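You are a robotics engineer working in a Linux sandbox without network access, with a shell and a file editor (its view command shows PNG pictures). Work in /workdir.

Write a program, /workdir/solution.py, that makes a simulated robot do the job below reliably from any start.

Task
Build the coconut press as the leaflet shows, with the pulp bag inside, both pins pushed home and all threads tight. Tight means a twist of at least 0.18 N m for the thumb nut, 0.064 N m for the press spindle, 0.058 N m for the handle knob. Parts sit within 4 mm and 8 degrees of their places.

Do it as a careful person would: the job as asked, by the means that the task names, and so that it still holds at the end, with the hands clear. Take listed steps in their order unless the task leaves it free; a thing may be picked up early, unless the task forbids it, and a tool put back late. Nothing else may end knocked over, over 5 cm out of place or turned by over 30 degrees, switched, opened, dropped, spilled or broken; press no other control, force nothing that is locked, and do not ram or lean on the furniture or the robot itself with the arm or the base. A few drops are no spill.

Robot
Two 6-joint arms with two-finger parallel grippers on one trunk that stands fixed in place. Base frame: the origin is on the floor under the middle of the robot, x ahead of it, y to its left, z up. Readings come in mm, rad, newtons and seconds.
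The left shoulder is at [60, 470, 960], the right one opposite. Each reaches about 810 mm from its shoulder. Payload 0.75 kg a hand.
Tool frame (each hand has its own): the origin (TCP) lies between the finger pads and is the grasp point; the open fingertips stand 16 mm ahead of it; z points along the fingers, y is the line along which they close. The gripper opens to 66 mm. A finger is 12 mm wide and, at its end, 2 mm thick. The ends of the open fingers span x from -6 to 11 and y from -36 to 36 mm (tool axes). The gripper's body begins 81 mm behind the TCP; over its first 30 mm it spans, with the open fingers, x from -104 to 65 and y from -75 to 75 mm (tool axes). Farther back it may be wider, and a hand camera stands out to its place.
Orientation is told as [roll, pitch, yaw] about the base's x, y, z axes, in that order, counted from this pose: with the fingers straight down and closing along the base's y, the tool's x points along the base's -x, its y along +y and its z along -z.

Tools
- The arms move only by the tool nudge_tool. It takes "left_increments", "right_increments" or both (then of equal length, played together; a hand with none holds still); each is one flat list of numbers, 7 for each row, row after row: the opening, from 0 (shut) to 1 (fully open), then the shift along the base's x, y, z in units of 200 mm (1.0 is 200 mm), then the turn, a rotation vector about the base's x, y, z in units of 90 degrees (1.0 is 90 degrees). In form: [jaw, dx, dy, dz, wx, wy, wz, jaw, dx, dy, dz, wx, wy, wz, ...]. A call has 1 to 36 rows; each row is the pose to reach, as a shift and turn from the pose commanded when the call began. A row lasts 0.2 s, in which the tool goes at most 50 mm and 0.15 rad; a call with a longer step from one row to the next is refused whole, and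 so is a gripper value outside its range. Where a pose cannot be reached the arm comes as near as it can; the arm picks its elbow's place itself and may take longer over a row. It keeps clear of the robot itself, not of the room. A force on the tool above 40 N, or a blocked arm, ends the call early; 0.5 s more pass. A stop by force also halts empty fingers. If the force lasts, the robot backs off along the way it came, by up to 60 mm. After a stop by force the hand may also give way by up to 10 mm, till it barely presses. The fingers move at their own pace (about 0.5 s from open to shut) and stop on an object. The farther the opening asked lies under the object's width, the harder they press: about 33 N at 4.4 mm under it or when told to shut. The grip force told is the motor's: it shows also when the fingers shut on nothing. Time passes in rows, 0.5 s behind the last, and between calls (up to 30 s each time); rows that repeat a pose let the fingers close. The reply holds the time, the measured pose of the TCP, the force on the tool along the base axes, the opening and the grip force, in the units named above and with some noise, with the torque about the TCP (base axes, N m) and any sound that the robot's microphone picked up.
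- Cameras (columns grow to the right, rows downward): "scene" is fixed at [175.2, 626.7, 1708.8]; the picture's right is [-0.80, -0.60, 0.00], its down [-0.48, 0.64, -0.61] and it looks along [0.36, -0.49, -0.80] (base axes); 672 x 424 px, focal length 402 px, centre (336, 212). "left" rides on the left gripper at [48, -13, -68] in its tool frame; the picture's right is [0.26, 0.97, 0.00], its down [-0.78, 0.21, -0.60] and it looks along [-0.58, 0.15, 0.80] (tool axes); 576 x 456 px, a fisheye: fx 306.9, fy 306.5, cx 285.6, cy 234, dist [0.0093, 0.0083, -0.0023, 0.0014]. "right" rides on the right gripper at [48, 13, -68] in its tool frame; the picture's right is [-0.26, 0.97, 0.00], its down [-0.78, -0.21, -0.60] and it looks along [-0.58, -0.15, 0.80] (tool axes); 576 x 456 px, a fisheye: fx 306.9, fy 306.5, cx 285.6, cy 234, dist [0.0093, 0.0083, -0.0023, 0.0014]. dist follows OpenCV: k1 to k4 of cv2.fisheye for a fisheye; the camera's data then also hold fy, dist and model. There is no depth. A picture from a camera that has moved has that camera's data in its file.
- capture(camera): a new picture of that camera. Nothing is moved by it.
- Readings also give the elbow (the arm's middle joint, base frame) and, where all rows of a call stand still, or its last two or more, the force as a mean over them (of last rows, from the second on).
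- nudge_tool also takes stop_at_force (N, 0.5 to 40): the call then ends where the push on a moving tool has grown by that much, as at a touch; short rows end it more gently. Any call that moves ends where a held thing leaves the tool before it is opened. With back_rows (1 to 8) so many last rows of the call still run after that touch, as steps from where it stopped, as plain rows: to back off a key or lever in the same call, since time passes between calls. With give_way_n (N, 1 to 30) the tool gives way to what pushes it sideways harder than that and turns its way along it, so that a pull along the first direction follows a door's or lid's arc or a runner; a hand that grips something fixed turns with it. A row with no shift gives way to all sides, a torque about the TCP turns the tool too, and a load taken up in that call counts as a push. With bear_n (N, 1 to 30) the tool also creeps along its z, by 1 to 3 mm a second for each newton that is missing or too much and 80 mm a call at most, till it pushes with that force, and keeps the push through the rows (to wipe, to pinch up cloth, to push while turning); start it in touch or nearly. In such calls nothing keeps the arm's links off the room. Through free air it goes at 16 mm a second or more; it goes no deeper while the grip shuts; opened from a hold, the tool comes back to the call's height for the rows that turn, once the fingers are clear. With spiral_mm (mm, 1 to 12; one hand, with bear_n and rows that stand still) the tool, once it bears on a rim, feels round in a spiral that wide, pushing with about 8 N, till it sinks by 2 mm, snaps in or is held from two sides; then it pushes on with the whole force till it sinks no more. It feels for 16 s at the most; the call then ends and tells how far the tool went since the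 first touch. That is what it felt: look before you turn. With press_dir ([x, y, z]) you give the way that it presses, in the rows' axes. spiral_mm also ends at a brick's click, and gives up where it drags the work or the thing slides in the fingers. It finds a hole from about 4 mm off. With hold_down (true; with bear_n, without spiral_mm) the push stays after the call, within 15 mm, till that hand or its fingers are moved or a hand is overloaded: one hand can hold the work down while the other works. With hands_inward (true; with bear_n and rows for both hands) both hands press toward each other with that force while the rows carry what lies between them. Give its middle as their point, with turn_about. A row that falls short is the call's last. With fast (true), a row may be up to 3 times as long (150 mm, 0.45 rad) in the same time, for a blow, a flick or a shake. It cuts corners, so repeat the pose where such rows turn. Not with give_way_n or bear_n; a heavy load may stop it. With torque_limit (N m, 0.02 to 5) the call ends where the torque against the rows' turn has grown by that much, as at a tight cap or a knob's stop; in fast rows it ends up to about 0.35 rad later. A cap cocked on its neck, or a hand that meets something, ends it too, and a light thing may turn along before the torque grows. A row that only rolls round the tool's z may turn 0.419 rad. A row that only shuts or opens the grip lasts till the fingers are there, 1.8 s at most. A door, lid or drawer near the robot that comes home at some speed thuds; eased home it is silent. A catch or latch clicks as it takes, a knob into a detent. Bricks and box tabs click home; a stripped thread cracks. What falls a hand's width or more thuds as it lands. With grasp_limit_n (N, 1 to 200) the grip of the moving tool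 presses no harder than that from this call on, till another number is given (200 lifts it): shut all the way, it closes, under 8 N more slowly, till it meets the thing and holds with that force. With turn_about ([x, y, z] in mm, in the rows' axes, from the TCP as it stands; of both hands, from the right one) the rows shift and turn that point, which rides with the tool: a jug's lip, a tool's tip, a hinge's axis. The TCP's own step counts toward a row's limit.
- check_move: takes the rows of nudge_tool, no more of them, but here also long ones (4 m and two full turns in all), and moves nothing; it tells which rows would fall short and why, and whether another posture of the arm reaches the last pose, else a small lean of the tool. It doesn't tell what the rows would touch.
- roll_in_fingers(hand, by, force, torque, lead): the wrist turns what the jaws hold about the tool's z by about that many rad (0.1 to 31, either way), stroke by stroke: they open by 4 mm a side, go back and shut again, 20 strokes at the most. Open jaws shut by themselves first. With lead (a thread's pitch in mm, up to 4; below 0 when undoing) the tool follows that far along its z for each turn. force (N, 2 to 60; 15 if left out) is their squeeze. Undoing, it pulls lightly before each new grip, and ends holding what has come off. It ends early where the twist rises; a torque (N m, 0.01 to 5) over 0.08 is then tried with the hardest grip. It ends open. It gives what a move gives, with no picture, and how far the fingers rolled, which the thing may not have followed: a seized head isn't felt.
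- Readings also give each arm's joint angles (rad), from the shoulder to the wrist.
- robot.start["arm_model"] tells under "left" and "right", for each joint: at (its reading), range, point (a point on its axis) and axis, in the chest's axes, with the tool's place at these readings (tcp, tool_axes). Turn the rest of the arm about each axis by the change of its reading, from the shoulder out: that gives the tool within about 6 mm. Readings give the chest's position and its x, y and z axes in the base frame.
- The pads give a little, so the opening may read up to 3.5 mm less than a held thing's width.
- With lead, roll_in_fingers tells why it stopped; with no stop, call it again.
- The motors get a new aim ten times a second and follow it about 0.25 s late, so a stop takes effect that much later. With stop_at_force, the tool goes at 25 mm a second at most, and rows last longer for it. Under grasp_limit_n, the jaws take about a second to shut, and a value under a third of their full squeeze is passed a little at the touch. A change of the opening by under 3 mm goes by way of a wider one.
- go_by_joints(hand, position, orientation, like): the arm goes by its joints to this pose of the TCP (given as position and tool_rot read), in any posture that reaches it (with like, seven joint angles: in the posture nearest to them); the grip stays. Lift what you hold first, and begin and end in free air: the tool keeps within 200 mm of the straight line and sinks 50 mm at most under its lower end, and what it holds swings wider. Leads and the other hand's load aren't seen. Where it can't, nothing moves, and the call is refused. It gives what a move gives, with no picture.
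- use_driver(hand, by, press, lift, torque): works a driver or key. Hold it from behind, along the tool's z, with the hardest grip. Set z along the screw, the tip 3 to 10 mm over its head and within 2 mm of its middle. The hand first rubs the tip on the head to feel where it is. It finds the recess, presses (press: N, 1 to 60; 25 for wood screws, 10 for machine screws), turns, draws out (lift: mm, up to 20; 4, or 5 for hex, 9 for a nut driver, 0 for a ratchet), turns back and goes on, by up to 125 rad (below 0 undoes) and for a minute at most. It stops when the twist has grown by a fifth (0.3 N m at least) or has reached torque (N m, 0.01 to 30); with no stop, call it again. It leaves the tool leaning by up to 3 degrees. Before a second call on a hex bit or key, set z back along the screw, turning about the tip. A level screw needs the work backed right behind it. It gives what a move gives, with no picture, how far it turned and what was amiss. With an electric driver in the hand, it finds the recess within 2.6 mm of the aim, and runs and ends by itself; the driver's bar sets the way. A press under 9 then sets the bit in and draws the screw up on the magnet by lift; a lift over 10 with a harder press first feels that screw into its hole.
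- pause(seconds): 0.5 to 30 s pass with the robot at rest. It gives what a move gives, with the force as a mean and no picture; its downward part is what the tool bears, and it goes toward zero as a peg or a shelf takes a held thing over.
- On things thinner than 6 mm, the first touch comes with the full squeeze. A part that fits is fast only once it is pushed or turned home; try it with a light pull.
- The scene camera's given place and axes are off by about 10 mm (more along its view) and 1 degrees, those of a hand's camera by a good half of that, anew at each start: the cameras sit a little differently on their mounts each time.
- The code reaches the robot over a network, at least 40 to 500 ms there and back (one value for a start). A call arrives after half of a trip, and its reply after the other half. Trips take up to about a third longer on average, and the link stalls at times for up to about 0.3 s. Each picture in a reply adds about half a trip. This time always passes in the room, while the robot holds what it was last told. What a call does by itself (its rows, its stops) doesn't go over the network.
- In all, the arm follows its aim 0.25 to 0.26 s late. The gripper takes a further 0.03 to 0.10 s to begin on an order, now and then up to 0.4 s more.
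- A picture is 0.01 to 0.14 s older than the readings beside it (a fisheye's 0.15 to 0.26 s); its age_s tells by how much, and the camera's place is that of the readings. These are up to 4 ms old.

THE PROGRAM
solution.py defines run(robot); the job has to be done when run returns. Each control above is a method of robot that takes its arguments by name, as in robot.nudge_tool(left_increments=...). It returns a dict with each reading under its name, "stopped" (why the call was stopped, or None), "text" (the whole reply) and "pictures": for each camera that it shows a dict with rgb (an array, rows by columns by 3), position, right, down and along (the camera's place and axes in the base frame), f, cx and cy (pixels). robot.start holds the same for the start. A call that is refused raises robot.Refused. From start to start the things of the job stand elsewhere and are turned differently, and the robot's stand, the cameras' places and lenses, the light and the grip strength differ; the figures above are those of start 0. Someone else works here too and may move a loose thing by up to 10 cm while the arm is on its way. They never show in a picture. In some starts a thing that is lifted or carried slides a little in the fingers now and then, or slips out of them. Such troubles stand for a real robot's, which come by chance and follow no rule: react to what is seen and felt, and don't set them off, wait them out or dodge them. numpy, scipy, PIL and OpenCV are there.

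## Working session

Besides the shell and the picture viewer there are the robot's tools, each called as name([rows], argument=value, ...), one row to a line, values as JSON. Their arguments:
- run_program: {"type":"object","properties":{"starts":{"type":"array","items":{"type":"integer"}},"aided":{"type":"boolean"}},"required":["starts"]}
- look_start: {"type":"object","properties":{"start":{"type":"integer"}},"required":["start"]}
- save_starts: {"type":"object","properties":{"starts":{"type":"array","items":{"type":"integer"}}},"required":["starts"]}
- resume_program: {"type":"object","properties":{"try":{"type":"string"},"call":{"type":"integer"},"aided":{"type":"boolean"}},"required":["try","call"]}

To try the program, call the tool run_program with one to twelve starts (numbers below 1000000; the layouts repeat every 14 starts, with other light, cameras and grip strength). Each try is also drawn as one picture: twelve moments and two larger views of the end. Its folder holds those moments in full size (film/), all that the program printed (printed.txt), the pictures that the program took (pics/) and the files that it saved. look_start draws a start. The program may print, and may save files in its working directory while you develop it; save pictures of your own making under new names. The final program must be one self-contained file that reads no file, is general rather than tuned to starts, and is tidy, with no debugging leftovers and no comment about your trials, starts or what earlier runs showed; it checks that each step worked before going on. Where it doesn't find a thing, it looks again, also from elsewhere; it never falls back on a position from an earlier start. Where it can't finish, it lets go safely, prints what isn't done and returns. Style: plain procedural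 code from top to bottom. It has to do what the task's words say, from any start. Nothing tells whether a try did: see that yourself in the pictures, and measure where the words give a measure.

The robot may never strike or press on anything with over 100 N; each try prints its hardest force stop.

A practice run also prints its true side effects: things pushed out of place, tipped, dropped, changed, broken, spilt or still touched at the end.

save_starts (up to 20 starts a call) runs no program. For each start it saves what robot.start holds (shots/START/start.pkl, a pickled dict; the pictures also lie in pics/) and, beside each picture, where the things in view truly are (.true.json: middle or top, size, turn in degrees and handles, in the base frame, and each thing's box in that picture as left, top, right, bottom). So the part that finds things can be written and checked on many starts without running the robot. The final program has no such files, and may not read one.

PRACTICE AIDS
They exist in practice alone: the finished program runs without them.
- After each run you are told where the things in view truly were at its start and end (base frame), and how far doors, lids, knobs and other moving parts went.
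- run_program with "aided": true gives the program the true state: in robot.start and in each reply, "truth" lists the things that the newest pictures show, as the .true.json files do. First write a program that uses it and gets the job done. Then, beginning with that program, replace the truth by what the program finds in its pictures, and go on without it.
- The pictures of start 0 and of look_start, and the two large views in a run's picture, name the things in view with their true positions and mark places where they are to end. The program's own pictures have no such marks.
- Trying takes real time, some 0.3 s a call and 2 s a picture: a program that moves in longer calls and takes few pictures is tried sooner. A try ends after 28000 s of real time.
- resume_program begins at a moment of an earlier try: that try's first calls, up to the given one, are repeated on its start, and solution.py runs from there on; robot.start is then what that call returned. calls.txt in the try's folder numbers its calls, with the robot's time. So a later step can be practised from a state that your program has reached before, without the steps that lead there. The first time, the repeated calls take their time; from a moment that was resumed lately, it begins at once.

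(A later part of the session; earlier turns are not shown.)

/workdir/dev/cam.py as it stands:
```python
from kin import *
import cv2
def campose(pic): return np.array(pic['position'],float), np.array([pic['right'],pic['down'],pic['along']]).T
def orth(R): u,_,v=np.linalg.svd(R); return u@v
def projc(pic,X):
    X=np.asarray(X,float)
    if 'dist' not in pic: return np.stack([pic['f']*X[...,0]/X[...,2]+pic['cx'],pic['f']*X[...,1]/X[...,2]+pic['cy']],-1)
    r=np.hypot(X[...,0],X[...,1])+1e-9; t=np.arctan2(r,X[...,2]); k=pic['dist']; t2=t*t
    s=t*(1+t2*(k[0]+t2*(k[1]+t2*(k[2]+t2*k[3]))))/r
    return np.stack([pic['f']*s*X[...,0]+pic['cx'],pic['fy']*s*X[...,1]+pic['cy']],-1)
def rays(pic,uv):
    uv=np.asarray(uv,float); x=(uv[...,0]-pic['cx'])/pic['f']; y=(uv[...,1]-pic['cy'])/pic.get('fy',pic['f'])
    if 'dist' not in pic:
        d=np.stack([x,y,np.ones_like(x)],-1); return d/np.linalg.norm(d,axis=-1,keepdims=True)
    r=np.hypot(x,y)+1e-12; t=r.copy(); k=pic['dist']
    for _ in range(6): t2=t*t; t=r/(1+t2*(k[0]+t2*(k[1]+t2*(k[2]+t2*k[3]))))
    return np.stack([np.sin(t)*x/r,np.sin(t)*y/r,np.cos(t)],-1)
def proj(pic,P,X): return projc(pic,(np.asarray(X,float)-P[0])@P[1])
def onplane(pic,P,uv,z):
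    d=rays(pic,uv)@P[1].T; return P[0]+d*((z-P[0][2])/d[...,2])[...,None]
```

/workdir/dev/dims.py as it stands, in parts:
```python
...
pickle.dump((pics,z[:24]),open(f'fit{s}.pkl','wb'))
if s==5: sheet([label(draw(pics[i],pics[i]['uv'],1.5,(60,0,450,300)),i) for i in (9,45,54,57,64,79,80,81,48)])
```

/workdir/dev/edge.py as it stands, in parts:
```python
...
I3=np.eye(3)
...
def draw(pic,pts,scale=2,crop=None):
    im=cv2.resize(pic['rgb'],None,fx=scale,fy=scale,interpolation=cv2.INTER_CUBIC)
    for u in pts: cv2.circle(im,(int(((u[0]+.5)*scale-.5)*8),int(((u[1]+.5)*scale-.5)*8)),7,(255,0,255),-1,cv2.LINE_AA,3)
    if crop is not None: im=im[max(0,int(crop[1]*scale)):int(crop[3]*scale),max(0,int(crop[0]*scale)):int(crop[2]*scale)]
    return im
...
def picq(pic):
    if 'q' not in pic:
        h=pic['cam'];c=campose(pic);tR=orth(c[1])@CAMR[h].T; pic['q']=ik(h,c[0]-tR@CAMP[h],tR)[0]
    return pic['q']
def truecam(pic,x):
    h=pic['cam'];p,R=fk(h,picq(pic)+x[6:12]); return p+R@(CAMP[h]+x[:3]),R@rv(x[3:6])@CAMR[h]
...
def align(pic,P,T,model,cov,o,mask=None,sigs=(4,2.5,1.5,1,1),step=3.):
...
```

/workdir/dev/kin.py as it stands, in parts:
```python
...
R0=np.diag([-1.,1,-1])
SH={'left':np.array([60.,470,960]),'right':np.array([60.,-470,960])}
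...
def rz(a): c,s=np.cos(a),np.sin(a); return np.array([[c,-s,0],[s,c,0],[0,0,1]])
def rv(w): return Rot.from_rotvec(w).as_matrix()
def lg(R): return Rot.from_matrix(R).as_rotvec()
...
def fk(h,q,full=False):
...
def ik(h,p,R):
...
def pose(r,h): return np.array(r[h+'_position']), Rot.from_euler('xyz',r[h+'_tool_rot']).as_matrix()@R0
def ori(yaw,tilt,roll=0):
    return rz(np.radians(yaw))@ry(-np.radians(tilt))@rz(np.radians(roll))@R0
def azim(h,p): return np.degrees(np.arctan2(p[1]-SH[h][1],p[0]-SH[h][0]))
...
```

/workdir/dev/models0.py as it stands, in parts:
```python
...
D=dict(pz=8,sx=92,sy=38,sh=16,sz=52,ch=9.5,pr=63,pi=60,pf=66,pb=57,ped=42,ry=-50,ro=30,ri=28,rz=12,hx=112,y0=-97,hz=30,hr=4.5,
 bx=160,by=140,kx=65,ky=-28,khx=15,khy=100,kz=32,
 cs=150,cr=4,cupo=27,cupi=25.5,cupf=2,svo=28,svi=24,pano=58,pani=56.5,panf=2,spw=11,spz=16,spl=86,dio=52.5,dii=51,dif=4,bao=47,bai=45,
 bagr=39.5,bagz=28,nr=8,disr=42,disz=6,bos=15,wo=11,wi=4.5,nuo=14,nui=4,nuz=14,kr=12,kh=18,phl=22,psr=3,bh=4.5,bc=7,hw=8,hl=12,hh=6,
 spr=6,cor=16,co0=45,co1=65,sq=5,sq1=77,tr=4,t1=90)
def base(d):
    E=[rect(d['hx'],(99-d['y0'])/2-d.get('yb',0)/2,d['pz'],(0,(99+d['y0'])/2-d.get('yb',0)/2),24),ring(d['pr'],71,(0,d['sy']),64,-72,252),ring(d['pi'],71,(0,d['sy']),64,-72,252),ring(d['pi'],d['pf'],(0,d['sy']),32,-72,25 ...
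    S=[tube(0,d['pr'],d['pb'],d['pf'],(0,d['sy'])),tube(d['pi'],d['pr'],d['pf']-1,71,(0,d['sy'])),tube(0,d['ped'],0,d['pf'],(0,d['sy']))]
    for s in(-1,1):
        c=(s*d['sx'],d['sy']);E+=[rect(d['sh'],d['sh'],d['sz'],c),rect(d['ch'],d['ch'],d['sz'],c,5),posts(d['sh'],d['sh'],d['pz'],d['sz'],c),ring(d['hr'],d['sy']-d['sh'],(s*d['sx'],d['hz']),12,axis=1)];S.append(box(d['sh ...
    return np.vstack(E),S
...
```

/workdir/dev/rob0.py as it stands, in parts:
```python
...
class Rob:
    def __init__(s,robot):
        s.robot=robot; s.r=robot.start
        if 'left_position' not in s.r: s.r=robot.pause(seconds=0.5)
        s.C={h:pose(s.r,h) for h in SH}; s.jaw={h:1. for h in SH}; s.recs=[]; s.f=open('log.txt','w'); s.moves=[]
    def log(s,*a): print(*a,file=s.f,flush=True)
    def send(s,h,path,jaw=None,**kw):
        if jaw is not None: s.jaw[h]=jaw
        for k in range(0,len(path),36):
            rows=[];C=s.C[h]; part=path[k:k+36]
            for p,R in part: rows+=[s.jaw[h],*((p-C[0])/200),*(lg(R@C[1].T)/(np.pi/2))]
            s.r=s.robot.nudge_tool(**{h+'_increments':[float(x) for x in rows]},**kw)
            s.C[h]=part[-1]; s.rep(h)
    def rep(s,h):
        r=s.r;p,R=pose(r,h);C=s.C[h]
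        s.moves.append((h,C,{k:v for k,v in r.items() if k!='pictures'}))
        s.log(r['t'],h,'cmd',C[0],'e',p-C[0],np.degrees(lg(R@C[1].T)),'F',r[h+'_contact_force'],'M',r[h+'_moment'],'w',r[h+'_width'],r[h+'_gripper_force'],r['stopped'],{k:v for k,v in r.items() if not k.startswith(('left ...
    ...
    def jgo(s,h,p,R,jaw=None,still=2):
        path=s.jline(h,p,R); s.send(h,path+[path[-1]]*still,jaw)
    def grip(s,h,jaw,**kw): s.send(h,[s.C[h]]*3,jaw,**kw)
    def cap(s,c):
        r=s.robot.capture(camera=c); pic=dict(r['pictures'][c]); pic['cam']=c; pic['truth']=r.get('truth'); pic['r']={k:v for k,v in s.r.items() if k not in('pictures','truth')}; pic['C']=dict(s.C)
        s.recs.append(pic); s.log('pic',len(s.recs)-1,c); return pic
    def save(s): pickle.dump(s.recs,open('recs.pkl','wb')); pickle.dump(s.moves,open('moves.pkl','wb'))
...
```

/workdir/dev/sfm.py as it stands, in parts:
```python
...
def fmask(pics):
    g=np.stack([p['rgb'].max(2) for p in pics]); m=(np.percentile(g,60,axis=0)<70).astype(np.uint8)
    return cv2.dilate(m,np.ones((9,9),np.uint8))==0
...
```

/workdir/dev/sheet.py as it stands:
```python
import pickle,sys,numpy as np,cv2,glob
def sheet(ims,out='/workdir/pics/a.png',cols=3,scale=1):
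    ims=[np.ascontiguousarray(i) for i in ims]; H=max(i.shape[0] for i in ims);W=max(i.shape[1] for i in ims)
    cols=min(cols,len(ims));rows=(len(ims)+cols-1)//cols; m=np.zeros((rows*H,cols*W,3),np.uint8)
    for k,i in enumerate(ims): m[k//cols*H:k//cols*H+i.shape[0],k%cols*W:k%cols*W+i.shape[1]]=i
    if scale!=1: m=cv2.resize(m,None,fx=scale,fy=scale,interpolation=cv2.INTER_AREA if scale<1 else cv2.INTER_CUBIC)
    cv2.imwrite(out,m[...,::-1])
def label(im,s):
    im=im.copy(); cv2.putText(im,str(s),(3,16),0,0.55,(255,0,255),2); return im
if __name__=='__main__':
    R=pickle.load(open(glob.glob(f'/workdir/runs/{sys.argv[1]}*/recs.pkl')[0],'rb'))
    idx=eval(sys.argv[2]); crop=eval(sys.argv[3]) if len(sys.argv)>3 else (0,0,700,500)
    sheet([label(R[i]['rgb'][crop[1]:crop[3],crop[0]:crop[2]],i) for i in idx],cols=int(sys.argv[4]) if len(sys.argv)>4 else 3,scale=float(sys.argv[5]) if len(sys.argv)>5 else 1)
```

View /workdir/pics/a.png

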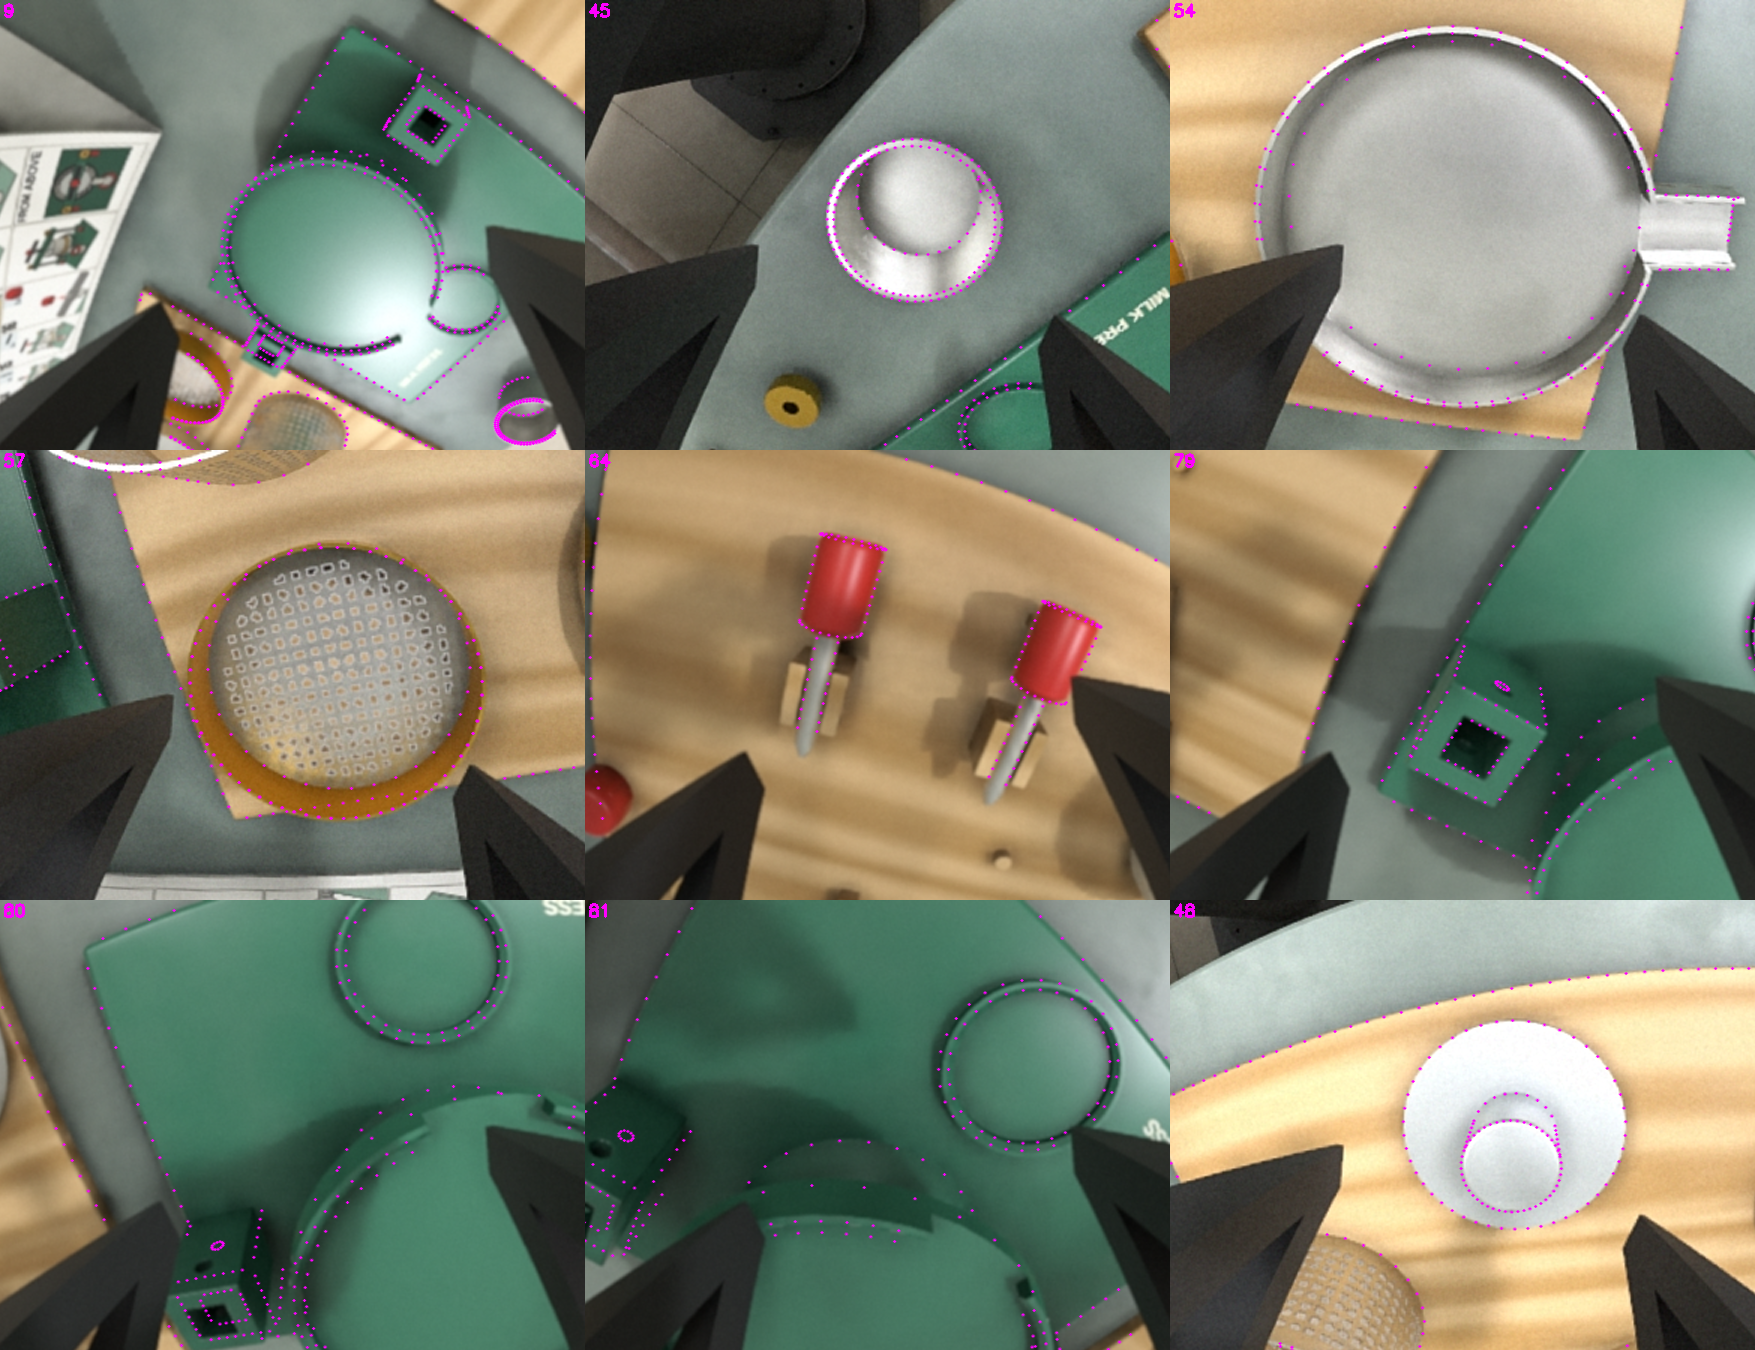

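```bash
cd /workdir/dev; export OMP_NUM_THREADS=1; python3 - <<'E'
from models0 import *
from sheet import *
import json,sfm
D.update(json.load(open('D5.json')));D.update(pz=10,sx=92,sy=35.5,sh=15.5,sz=52,ch=9,hz=32,hr=4,pb=54,hx=112,yb=0,rz=13)
pics,z=pickle.load(open('fit5.pkl','rb'))
mask=sfm.fmask(pics[:23]);ims=[]
for i in (10,11,12,13,79,80,81,82,83,84,85,86):
    p=pics[i];o=np.array(p['position']);P=truecam(p,z[12:])
    a=align(p,P,(np.array([461,28,740.]),rz(np.radians(-91))),base(D),np.diag([3,3,3,.012,.012,.012])**2,o,mask,step=2,sigs=(3,2,2,1.5,1,1))
    print(i,picq(p),a['d'][:3],np.degrees(a['d'][3:]),round(a['inl'],2),'drift',pose(p['r'],'right')[0]-fk('right',picq(p))[0])
    if i in(80,81,86,82): ims.append(draw(p,a['uv'],2,(40,0,480,300)))
sheet(ims,cols=2)
E
```

```text
10 [ 0.8   0.84  0.88  0.01  1.2  -0.01] [ 0.75 -1.83 -1.46] [ 0.3   0.66 -0.32] 0.43 drift [ 0.91  0.11 -0.11]
11 [ 0.8   0.62  1.38  0.04  0.57 -0.04] [ 1.7  -0.08  1.04] [-0.43  0.64 -0.  ] 0.37 drift [ 0.8  -0.21  0.06]
12 [ 0.81  0.79  0.91 -0.01  1.18  1.05] [-2.22 -1.53  1.61] [-0.17  0.29 -0.38] 0.45 drift [0.58 0.22 0.16]
13 [ 0.78  0.73  0.82 -0.02  1.38  2.1 ] [-4.45 -1.83 -3.67] [-0.47 -0.15 -0.38] 0.58 drift [0.58 0.27 0.39]
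79 [0.78 0.94 0.76 0.01 1.43 0.  ] [ 0.93  0.32 -4.11] [0.09 0.6  0.01] 0.47 drift [0.63 0.04 0.29]
80 [ 0.9   0.95  0.75 -0.    1.36  0.87] [-2.22  0.95 -1.27] [ 0.02  0.29 -0.25] 0.41 drift [ 0.62 -0.22  0.34]
81 [ 0.92  0.95  0.82  0.01  1.23 -0.  ] [-0.39  1.5  -1.7 ] [-0.26  0.64  0.11] 0.4 drift [ 0.69 -0.03  0.31]
82 [ 0.79  0.94  0.77 -0.01  1.4   1.22] [ 0.5  -3.84 -1.04] [ 0.21  0.56 -1.25] 0.44 drift [ 0.78  0.11 -0.08]
83 [ 0.86  0.79  0.96  0.01  1.28 -0.  ] [ 0.44 -1.02 -1.08] [-0.17 -0.03  0.19] 0.44 drift [ 0.86 -0.41  0.54]
84 [ 0.89  0.79  0.91 -0.01  1.26  1.05] [-3.12 -0.9  -3.67] [-0.21  0.01  0.1 ] 0.45 drift [ 0.47 -0.03  0.07]
85 [ 0.82  0.8   0.87  0.02  1.31 -1.75] [-5.8  -0.11 -3.42] [ 0.5  -0.6  -0.05] 0.56 drift [0.89 0.01 0.11]
86 [0.76 0.81 1.04 0.   1.03 0.75] [-1.67 -1.06 -0.4 ] [-0.88  0.26 -0.28] 0.39 drift [0.27 0.01 0.29]
```

View /workdir/pics/a.png

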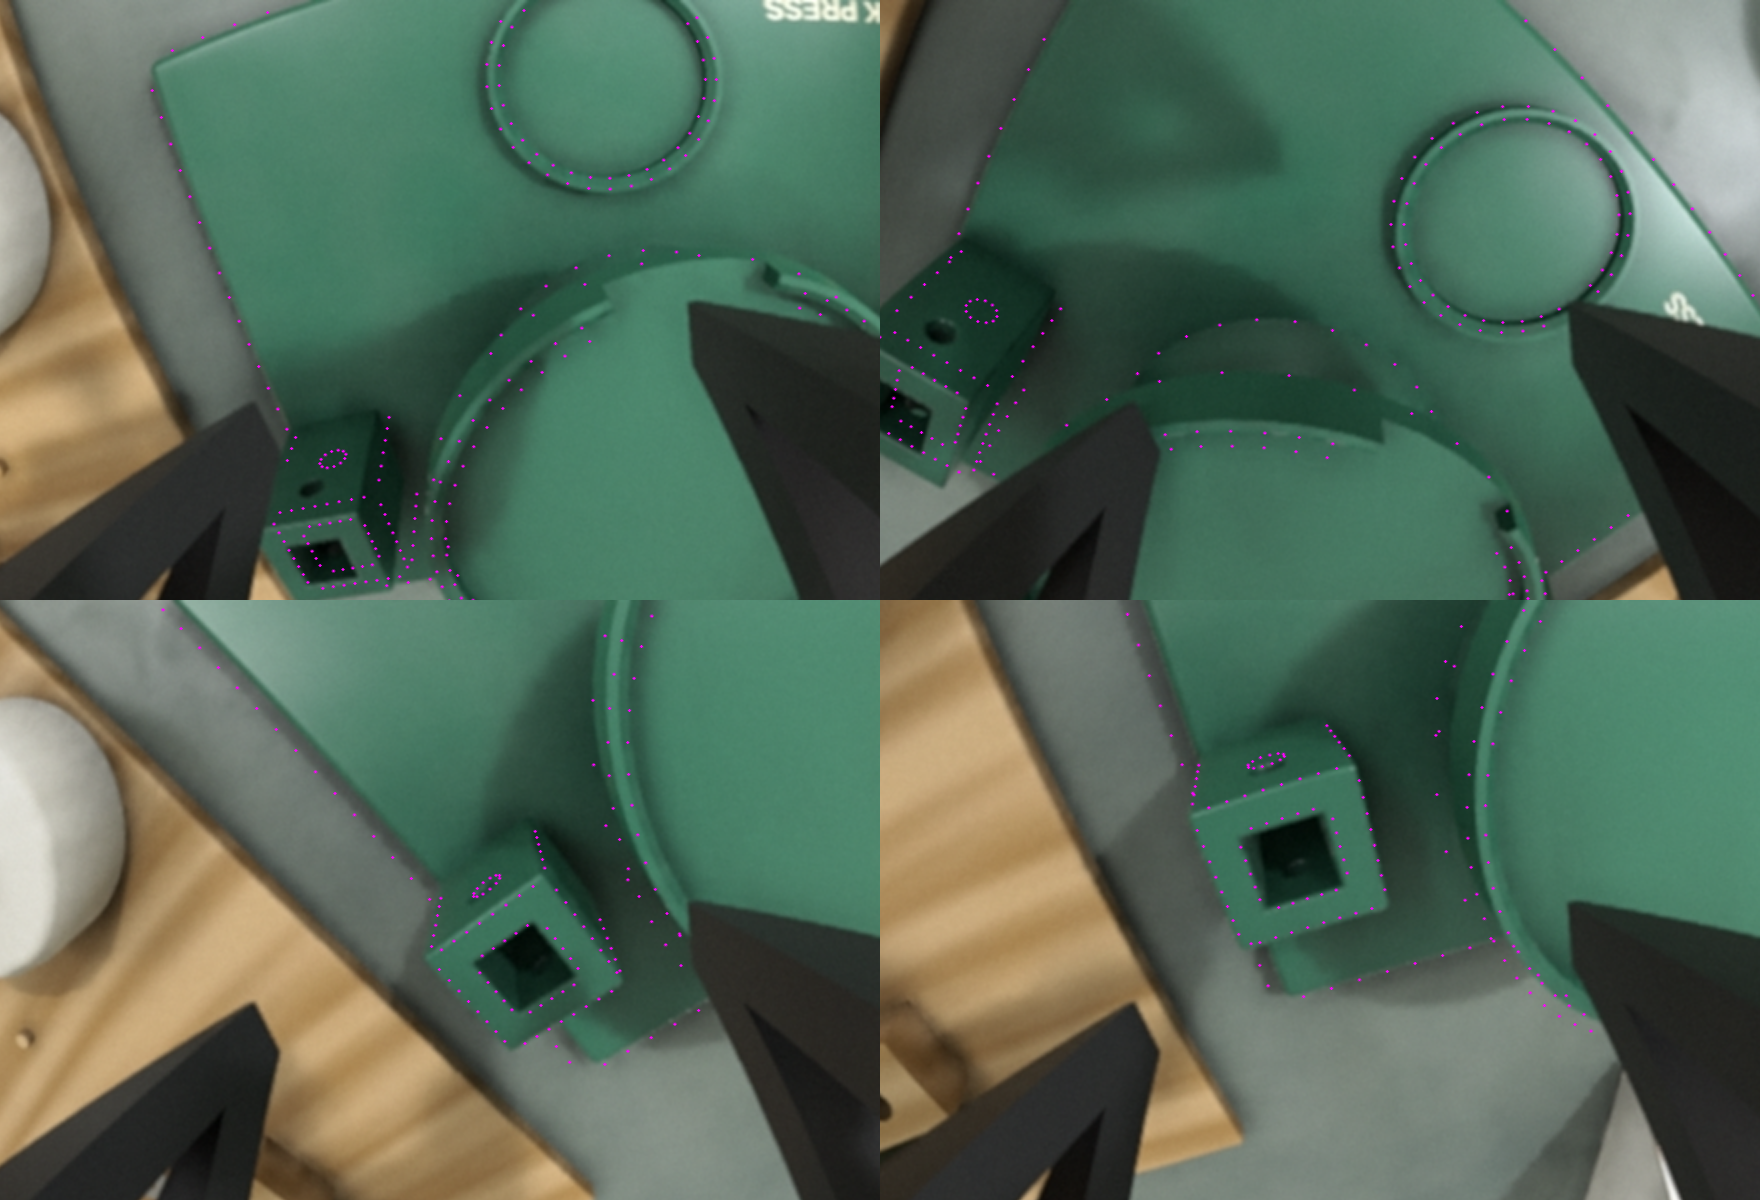

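```bash
cd /workdir/dev; export OMP_NUM_THREADS=1; cat >> edge.py <<'E'
def triang(obs):
    A=np.zeros((3,3));b=np.zeros(3);L=[]
    for pic,P,uv in obs:
        d=P[1]@rays(pic,uv);M=I3-np.outer(d,d);A+=M;b+=M@P[0];L.append((M,P[0]))
    X=np.linalg.solve(A,b);return X,max(np.linalg.norm(M@(X-c)) for M,c in L)
E
python3 - <<'E'
from models0 import *
import pickle,json
np.set_printoptions(precision=1,suppress=True,linewidth=200)
pics,z=pickle.load(open('fit5.pkl','rb'))
pts={'FO':{80:(268,527),82:(427,957),86:(1193,817)},'FI':{80:(357,513),81:(968,403),82:(541,875),86:(1355,766)},'BI':{80:(390,590),81:(944,485),82:(622,981),86:(1386,906)},
'hFO':{80:(288,546),82:(474,965),86:(1240,837)},'hFI':{80:(339,539),81:(931,413),82:(531,925),86:(1323,813)},'hBI':{80:(358,577),81:(916,456),82:(575,977),86:(1343,886)},'hBO':{80:(304,584),82:(518,1013),86:(1267,909)},'pin':{80:(311,488),81:(940,330),82:(485,888),86:(1269,765)},'botFI':{80:(377,412),81:(1054,287)}}
for k,v in pts.items():
    X,e=triang([(pics[i],truecam(pics[i],z[12:]),((u%880)/2+39.75,(w%600)/2-.25)) for i,(u,w) in v.items()]);print(k,rz(np.radians(91))@(X-[461,28,740]),round(e,1))
E
```

```text
FO [109.7  18.2  52.6] 2.3
FI [80.1 16.1 57.9] 0.8
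BI [80.4 45.3 57.4] 0.9
hFO [103.   23.6  56.3] 0.4
hFI [87.3 22.8 58.9] 1.2
hBI [87.6 37.7 58.9] 0.8
hBO [103.   37.8  58. ] 0.8
pin [94.2 15.  45.2] 0.7
botFI [80.5 17.5  7.8] 0.4
```

```bash
cd /workdir/dev; export OMP_NUM_THREADS=1; python3 - <<'E'
import json
D=json.load(open('D5.json'));D.update(sx=95,sy=32,sz=58,sh=14.5,ch=7.6,hz=45,hr=3.4,pz=8,hx=112,yb=0,pb=58,pr=62.5,pi=59.5,dio=52.5,dii=51,cupo=27,cupi=25,ry=-63.5)
json.dump(D,open('D.json','w'))
E
sed -i 's/(-92,0)/(-95,0)/; s/(92,0)/(95,0)/' models0.py; sed -i 's/for i in (9,45,54,57,64,79,80,81,48)/for i in (9,79,80,81,82,86)/' dims.py; python3 dims.py 5 >/dev/null; cp D5.json D.json;  python3 dims.py 5; python3 dims.py 3 | sed -n '3,4p;8p'; python3 dims.py 13| sed -n '3,4p;8p'
```

```text
left [ 4.73  4.34 -1.28] [-0.33 -0.23  0.32 -1.02 -0.18 -0.15  2.45  1.28 -3.76]
right [-4.23  1.05  2.56] [ 0.13 -0.1  -0.2  -0.85  1.16 -1.37  0.65  2.47 -1.32]
0.34156595915555954
pz=12.3 sx=94.9 sy=33.0 sh=14.9 sz=62.0 ch=7.4 pr=61.4 pi=60.1 pf=66.9 pb=57.3 ped=49.4 ry=-62.5 ro=29.2 ri=25.7 rz=13.4 hx=111.1 y0=-98.2 hz=49.0 hr=3.2 bx=159.9 by=140.0 kx=70.5 ky=-30.7 khx=18.6 khy=94.7 kz=32.3 cs=148.9 cr=3.8 cupo=28.1 cupi=25.9 cupf=2.6 svo=28.2 svi=24.9 pano=58.3 pani=56.5 panf=-1.1 spw=11.4 spz=13.3 spl=88.2 dio=51.4 dii=51.4 dif=3.9 bao=47.3 bai=45.6 bagr=39.5 bagz=32.7 nr=8.2 disr=42.2 disz=7.1 bos=15.6 wo=10.9 wi=3.4 phl=22.4 psr=2.7 hw=7.1 hl=11.7 hh=4.9 yb=1.2 cb=23.4 pnb=56.7 dib=51.7
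[ 5.08  3.67 -1.05] [-0.35 -0.24  0.32 -1.03  0.08 -0.54  2.45  1.56 -3.78]
[-4.42  1.43  3.38] [ 0.16 -0.04 -0.22 -0.89  1.06 -1.34  0.62  2.5  -1.34]
boards [-0.29  0.01 -0.34  0.06]
nuis [0.91 1.49 1.07] [0.18 0.17 0.09]
0.34009549021720886
pz=12.3 sx=94.8 sy=32.6 sh=14.8 sz=62.3 ch=7.3 pr=61.2 pi=60.2 pf=66.7 pb=56.2 ped=49.2 ry=-62.5 ro=28.8 ri=25.9 rz=13.7 hx=111.1 y0=-98.9 hz=49.2 hr=3.3 bx=159.9 by=139.9 kx=70.4 ky=-30.6 khx=18.1 khy=94.7 kz=32.5 cs=150.2 cr=3.9 cupo=28.2 cupi=26.1 cupf=2.6 svo=28.1 svi=24.9 pano=58.2 pani=58.2 panf=1.9 spw=11.6 spz=14.6 spl=85.7 dio=51.5 dii=51.5 dif=4.3 bao=46.9 bai=46.2 bagr=39.6 bagz=33.6 nr=7.7 wo=10.7 wi=3.4 phl=22.1 psr=2.8 hw=6.9 hl=11.7 hh=5.4 yb=1.4 cb=23.6 pnb=58.0 dib=51.9
nuis [1.43 1.34 1.19] [0.13 0.23 0.08]
0.3000151962041855
pz=12.0 sx=94.9 sy=33.1 sh=14.8 sz=61.9 ch=7.5 pr=61.5 pi=60.0 pf=66.7 pb=56.8 ped=48.9 ry=-61.9 ro=28.1 ri=26.6 rz=13.1 hx=111.3 y0=-97.7 hz=48.6 hr=3.3 bx=159.8 by=139.8 kx=70.2 ky=-30.8 khx=18.1 khy=94.7 kz=32.4 cs=145.5 cr=3.2 cupo=28.2 cupi=26.1 cupf=3.2 svo=28.1 svi=24.7 pano=58.5 pani=58.5 panf=0.6 spw=11.6 spz=13.5 spl=87.9 dio=51.6 dii=51.6 dif=4.5 bao=47.5 bai=45.3 bagr=39.4 bagz=33.0 nr=8.2 disr=42.2 disz=7.1 bos=15.7 wo=10.6 wi=3.2 nuo=13.6 nui=3.4 nuz=14.2 phl=22.3 psr=2.4 bh=3.9 bc=6.6 yb=0.7 cb=23.1 pnb=57.7 dib=52.0
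nuis [0.69 0.75 0.6 ] [0.1  0.13 0.05]
```

View /workdir/pics/a.png

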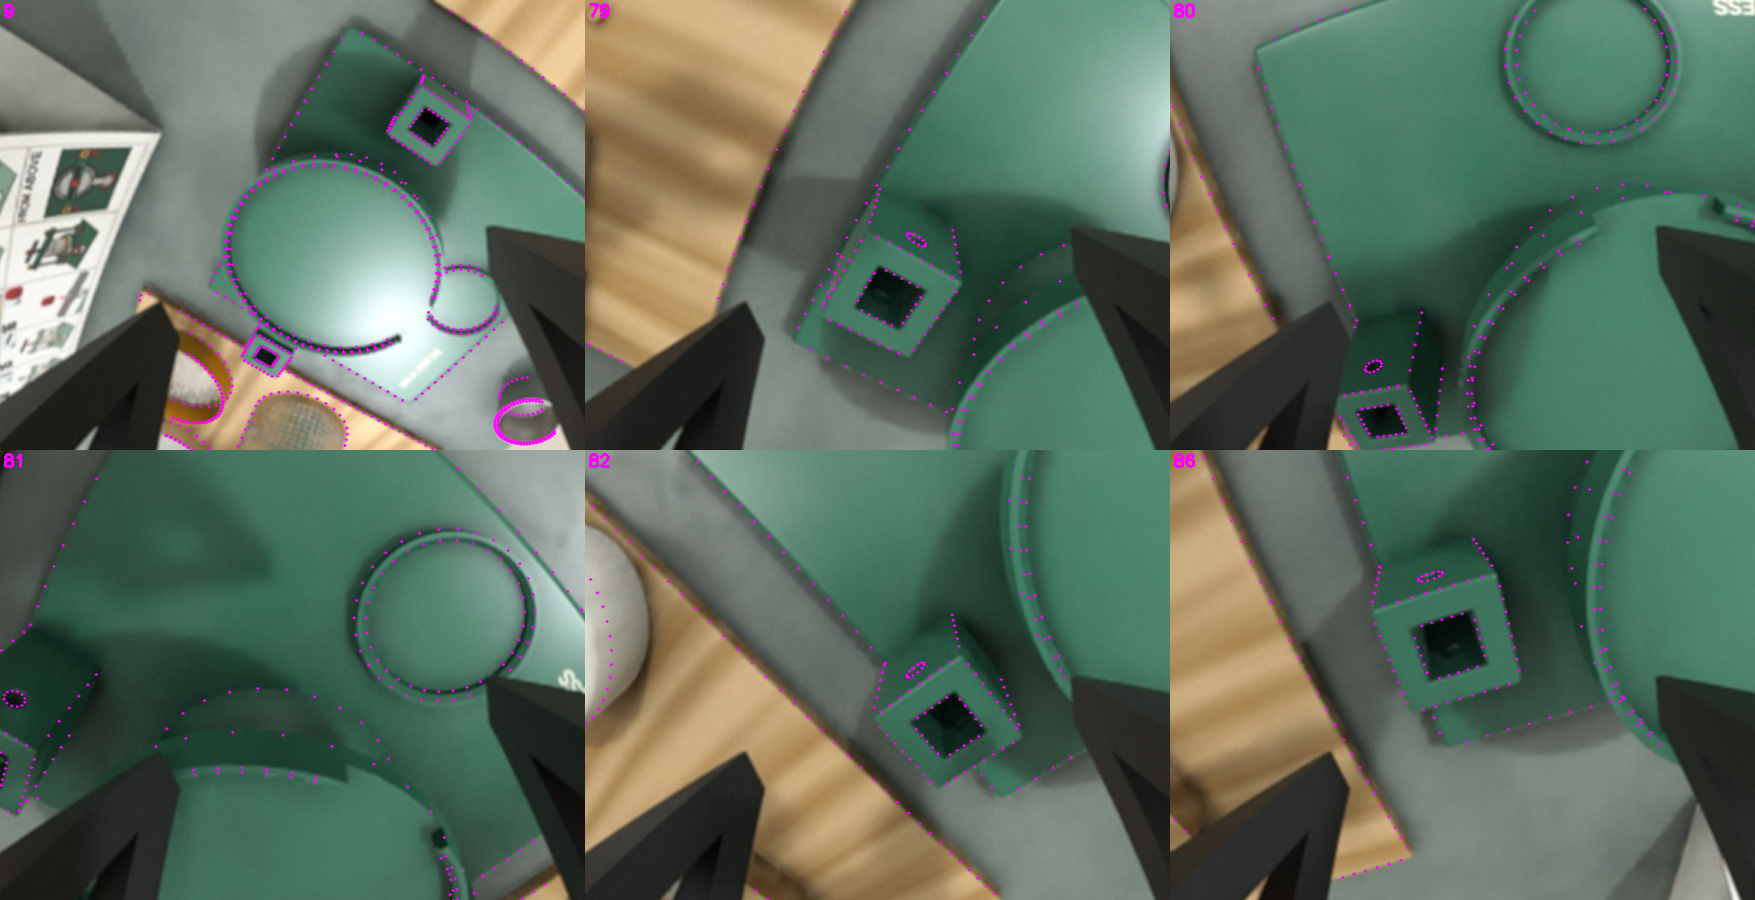

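```bash
cd /workdir/dev; export OMP_NUM_THREADS=1
python3 - <<'E'
from kin import *
import pickle
np.set_printoptions(precision=1,suppress=True,linewidth=200)
def tau(h,q):
    p,Rt,PP,A=fk(h,q,True)
    ms=[(0.8,(PP[1]+PP[2])/2,1),(0.75,(PP[2]+PP[3])/2,2),(0.8,PP[4]+Rt@[-10,0,70],5)]
    return np.array([sum(np.cross(x-PP[j],[0,0,-9.81e-3*mm])@A[j] for mm,x,k in ms if k>=j) for j in range(6)])
for run in ['006_start5','005_start3','005_start0','005_start13']:
    M=pickle.load(open(f'../runs/{run}/moves.pkl','rb'))
    for h in SH:
        rows=[];prev=None
        for hh,C,r in M:
            if hh!=h: continue
            if r['stopped'] or r['t']>156: break
            qc=ik(h,*C)[0];q=ik(h,*pose(r,h))[0]
            if prev is not None: rows.append((q-prev,1000*(q-qc),tau(h,q)))
            prev=q
        d,e,t=[np.array(a) for a in zip(*rows)];out=''
        for j in range(6):
            k=np.abs(d[:,j])>0.01
            if k.sum()<5: out+=' | range %s'%np.array([e[:,j].min(),e[:,j].max()]);continue
            s=np.sign(d[k,j]);A=np.c_[-s,s*0+1]
            if j==1: A=np.c_[A,-s*(t[k,j]-6),t[k,j]-6]
            x=np.linalg.lstsq(A,e[k,j],rcond=None)[0];out+=' | %s sd %.1f'%(x,(A@x-e[k,j]).std())
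        print(run,h,out)
E
```

```text
006_start5 left  | [ 1.7 -5. ] sd 4.7 | [26.7  3.1  3.3  5.2] sd 5.5 | [-0.2  4.6] sd 16.0 | [-13.9   6. ] sd 1.8 | [-12.6  15.9] sd 14.5 | [ -3.7 -11.4] sd 9.8
006_start5 right  | [-0.5 -4.1] sd 6.4 | [14.9  0.3 -0.1  5. ] sd 9.6 | [-2.8 15.3] sd 17.8 | [-13.1   4.1] sd 5.5 | [-8.5  3.4] sd 17.6 | [-8.9 -4.6] sd 7.5
005_start3 left  | [ 2.4 -3.6] sd 9.2 | [15.6 11.9 -5.2 10.9] sd 17.8 | [-13.4 -32.1] sd 42.5 | [-13.3  11.7] sd 19.4 | [ 3. 37.] sd 33.5 | [ -0.9 -10.6] sd 19.4
005_start3 right  | [ 4.6 -2.3] sd 4.1 | [16.5  8.6 -6.2  8.8] sd 19.7 | [ -9.2 -18.7] sd 36.0 | [-11.7   4.1] sd 4.4 | [-0.2 18.5] sd 29.6 | [ 1.3 -2.8] sd 8.0
005_start0 left  | [ 2.1 -5.6] sd 7.3 | [16.6  9.5 -3.1  8.2] sd 12.7 | [ -4.5 -14.6] sd 29.3 | [-11.8   7.8] sd 16.7 | [ 1.  22.2] sd 25.5 | [ 0.5 -9.4] sd 16.7
005_start0 right  | [ 2.3 -2.3] sd 6.2 | [19.6  3.4 -3.   9.9] sd 12.7 | [-7.6 -6.8] sd 29.3 | [-10.3   9. ] sd 12.3 | [ 1.5 18.6] sd 25.9 | [ 0.5 -5.4] sd 13.9
005_start13 left  | [ 3.  -4.4] sd 8.0 | [16.7  6.5 -5.1 10.6] sd 18.2 | [-14.  -25.5] sd 39.5 | [-12.1   8.1] sd 17.3 | [-1.1 36.7] sd 35.7 | [ -0.1 -11.1] sd 16.5
005_start13 right  | [ 1.9 -3.3] sd 6.8 | [18.8  5.2 -4.   8.5] sd 13.5 | [-5.9 -2.6] sd 28.3 | [-11.1   7.6] sd 10.2 | [-0.9 14.2] sd 26.7 | [-0.4 -4.3] sd 12.1
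```

```bash
cd /workdir; cat >> dev/rob0.py <<'E'
FR=np.array([3.5,13,10,13,8,8])*1e-3
class Rob1(Rob):
    """true-frame moves with calibration and friction feed-forward"""
    def setup(s,z):
        s.X={'left':z[:12],'right':z[12:]};s.Q={};s.S={h:np.zeros(6) for h in SH};s.G={h:np.zeros(6) for h in SH}
        for h in SH:
            p,R=pose(s.r,h);p=p+[0,0,10];s.r=s.robot.go_by_joints(hand=h,position=list(p),orientation=list(Rot.from_matrix(R@R0).as_euler('xyz')));s.C[h]=(p,R);s.rep(h);s.Q[h]=ik(h,p,R)[0]
    def true(s,h): return fk(h,ik(h,*pose(s.r,h))[0]+s.X[h][6:])
    def aim(s,h): return fk(h,s.Q[h]+s.X[h][6:])
    def qsend(s,h,qs,still=1,**kw):
        path=[]
        for q in qs:
            d=q-s.Q[h];s.S[h]=np.clip(s.S[h]+d/0.0005,-1,1);s.Q[h]=q;path.append(fk(h,q+FR*s.S[h]+s.G[h]))
        s.send(h,path+[path[-1]]*still,**kw)
        if s.r['stopped']: s.C[h]=pose(s.r,h);s.Q[h]=ik(h,*s.C[h])[0]
    def to(s,h,p,R=None,step=32,lin=False,**kw):
        p0,Ra=s.aim(h);R=Ra if R is None else R;p=np.array(p,float);a=s.Q[h];b,d=ik(h,p,R);b=b-s.X[h][6:]
        if d>603: s.log('UNREACH',d)
        n=1
        while True:
            if lin: qs=[ik(h,p0+(p-p0)*i/n,rv(lg(R@Ra.T)*i/n)@Ra)[0]-s.X[h][6:] for i in range(n+1)]
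            else: qs=[a+(b-a)*i/n for i in range(n+1)]
            P=[fk(h,q) for q in qs]
            if all(np.linalg.norm(u[0]-v[0])<step and np.linalg.norm(lg(u[1]@v[1].T))<0.09 for u,v in zip(P,P[1:])): break
            n+=1
        s.qsend(h,qs[1:-1]+[qs[-2]+(qs[-1]-qs[-2])*0.8,qs[-1]],**kw)
    def fine(s,h,p,R=None,tol=0.5,**kw):
        s.to(h,p,R,**kw);p,R=s.aim(h)
        for _ in range(4):
            e=s.true(h)[0]-p;s.log('   err',e)
            if np.linalg.norm(e)<tol or s.r['stopped']: break
            q=ik(h,*pose(s.r,h))[0];tq=s.Q[h];s.G[h]=s.G[h]+(tq-q)*0.8;s.Q[h]=q;s.qsend(h,[tq])
E
cat > solution.py <<'E'
import sys,os; os.environ['OMP_NUM_THREADS']='1'; sys.path.insert(0,'/workdir/dev')
from rob0 import *
def run(robot):
    b=Rob1(robot); s={323:5,288:3,349:13}[round(robot.start['left_position'][0])]
    b.setup(np.load(f'/workdir/dev/cal{s}.npy'))
    try: {5:drag,3:hand,13:fric}[s](b)
    finally: b.save()
def fric(b):
    rng=np.random.default_rng(0)
    for h,p,t in [('left',[300,400,900],0),('right',[330,-300,850],0),('right',[520,-100,870],20),('right',[560,-150,1000],50)]:
        R=ori(azim(h,p),t,20);b.jgo(h,p,R);q=ik(h,np.array(p,float),R)[0]
        for k in range(20):
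            d=rng.choice([-1,1],6)*rng.uniform(0.04,0.05,6) if k%2==0 else -d
            b.send(h,[fk(h,q+d*f) for f in(.25,.5,.75,.95,1,1)]);q=q+d
            if k%5==0: b.r=b.robot.pause(seconds=1.0);b.rep(h)
def hand(b):
    b.to('right',[450,-130,930],ori(40,0))
    b.to('left',[400,120,1010],ori(-78,70),still=3)
    for roll in (-150,-120,-90,-60,-30,0,30,60,90,120,150):
        b.to('right',[450,-130,930],ori(40,0,roll),still=3);b.cap('left')
        if roll in(-120,-30,60):
            b.grip('right',0);b.cap('left');b.grip('right',1)
    b.grip('right',0.6)
    h='right'
    R=ori(0,0);b.to(h,[576,-292,960],R);b.cap(h);b.fine(h,[576,-292,950],R);b.cap(h)
    b.fine(h,[576,-292,890],R,lin=True,step=10);b.cap(h);b.grip(h,0);b.cap(h);b.to(h,[576,-292,940],R,lin=True,step=8);b.cap(h)
    b.to('left',[400,60,900],ori(-70,70),still=3)
    for z in (960,1060):
      for roll in (-60,-20,20,60):
        b.to(h,[430,-40,z],ori(50,0,roll),still=3);b.cap('left')
    b.cap(h)
def drag(b):
    h='right';c=np.array([461,28,794.]);v=np.array([31.3,-95.6,0]);P=c+v
    R=ori(90,15);b.to('left',[300,300,1000],ori(-30,0))
    b.to(h,P+[0,0,150],R);b.fine(h,P+[0,0,40],R);b.cap(h);b.fine(h,P,R,lin=True,step=10);b.cap(h);b.grip(h,0);b.cap(h)
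    for dz in (5,10,15,20,25,30,15,0):
        b.to(h,P+[0,0,dz],lin=True,step=5);b.log(b.cap('scene')['truth'][0])
    for a in range(-5,-61,-5):
        b.to(h,c+rz(np.radians(a))@v,rz(np.radians(a))@R,lin=True,step=5);b.log(b.cap('scene')['truth'][0])
        if b.r['stopped']: break
    b.grip(h,1);b.to(h,b.aim(h)[0]+[0,0,80],lin=True)
E
python3 -c "
import pickle,numpy as np
for s in (3,5,13): np.save(f'dev/cal{s}.npy',pickle.load(open(f'dev/fit{s}.pkl','rb'))[1])"
```

```text
(no output)
```

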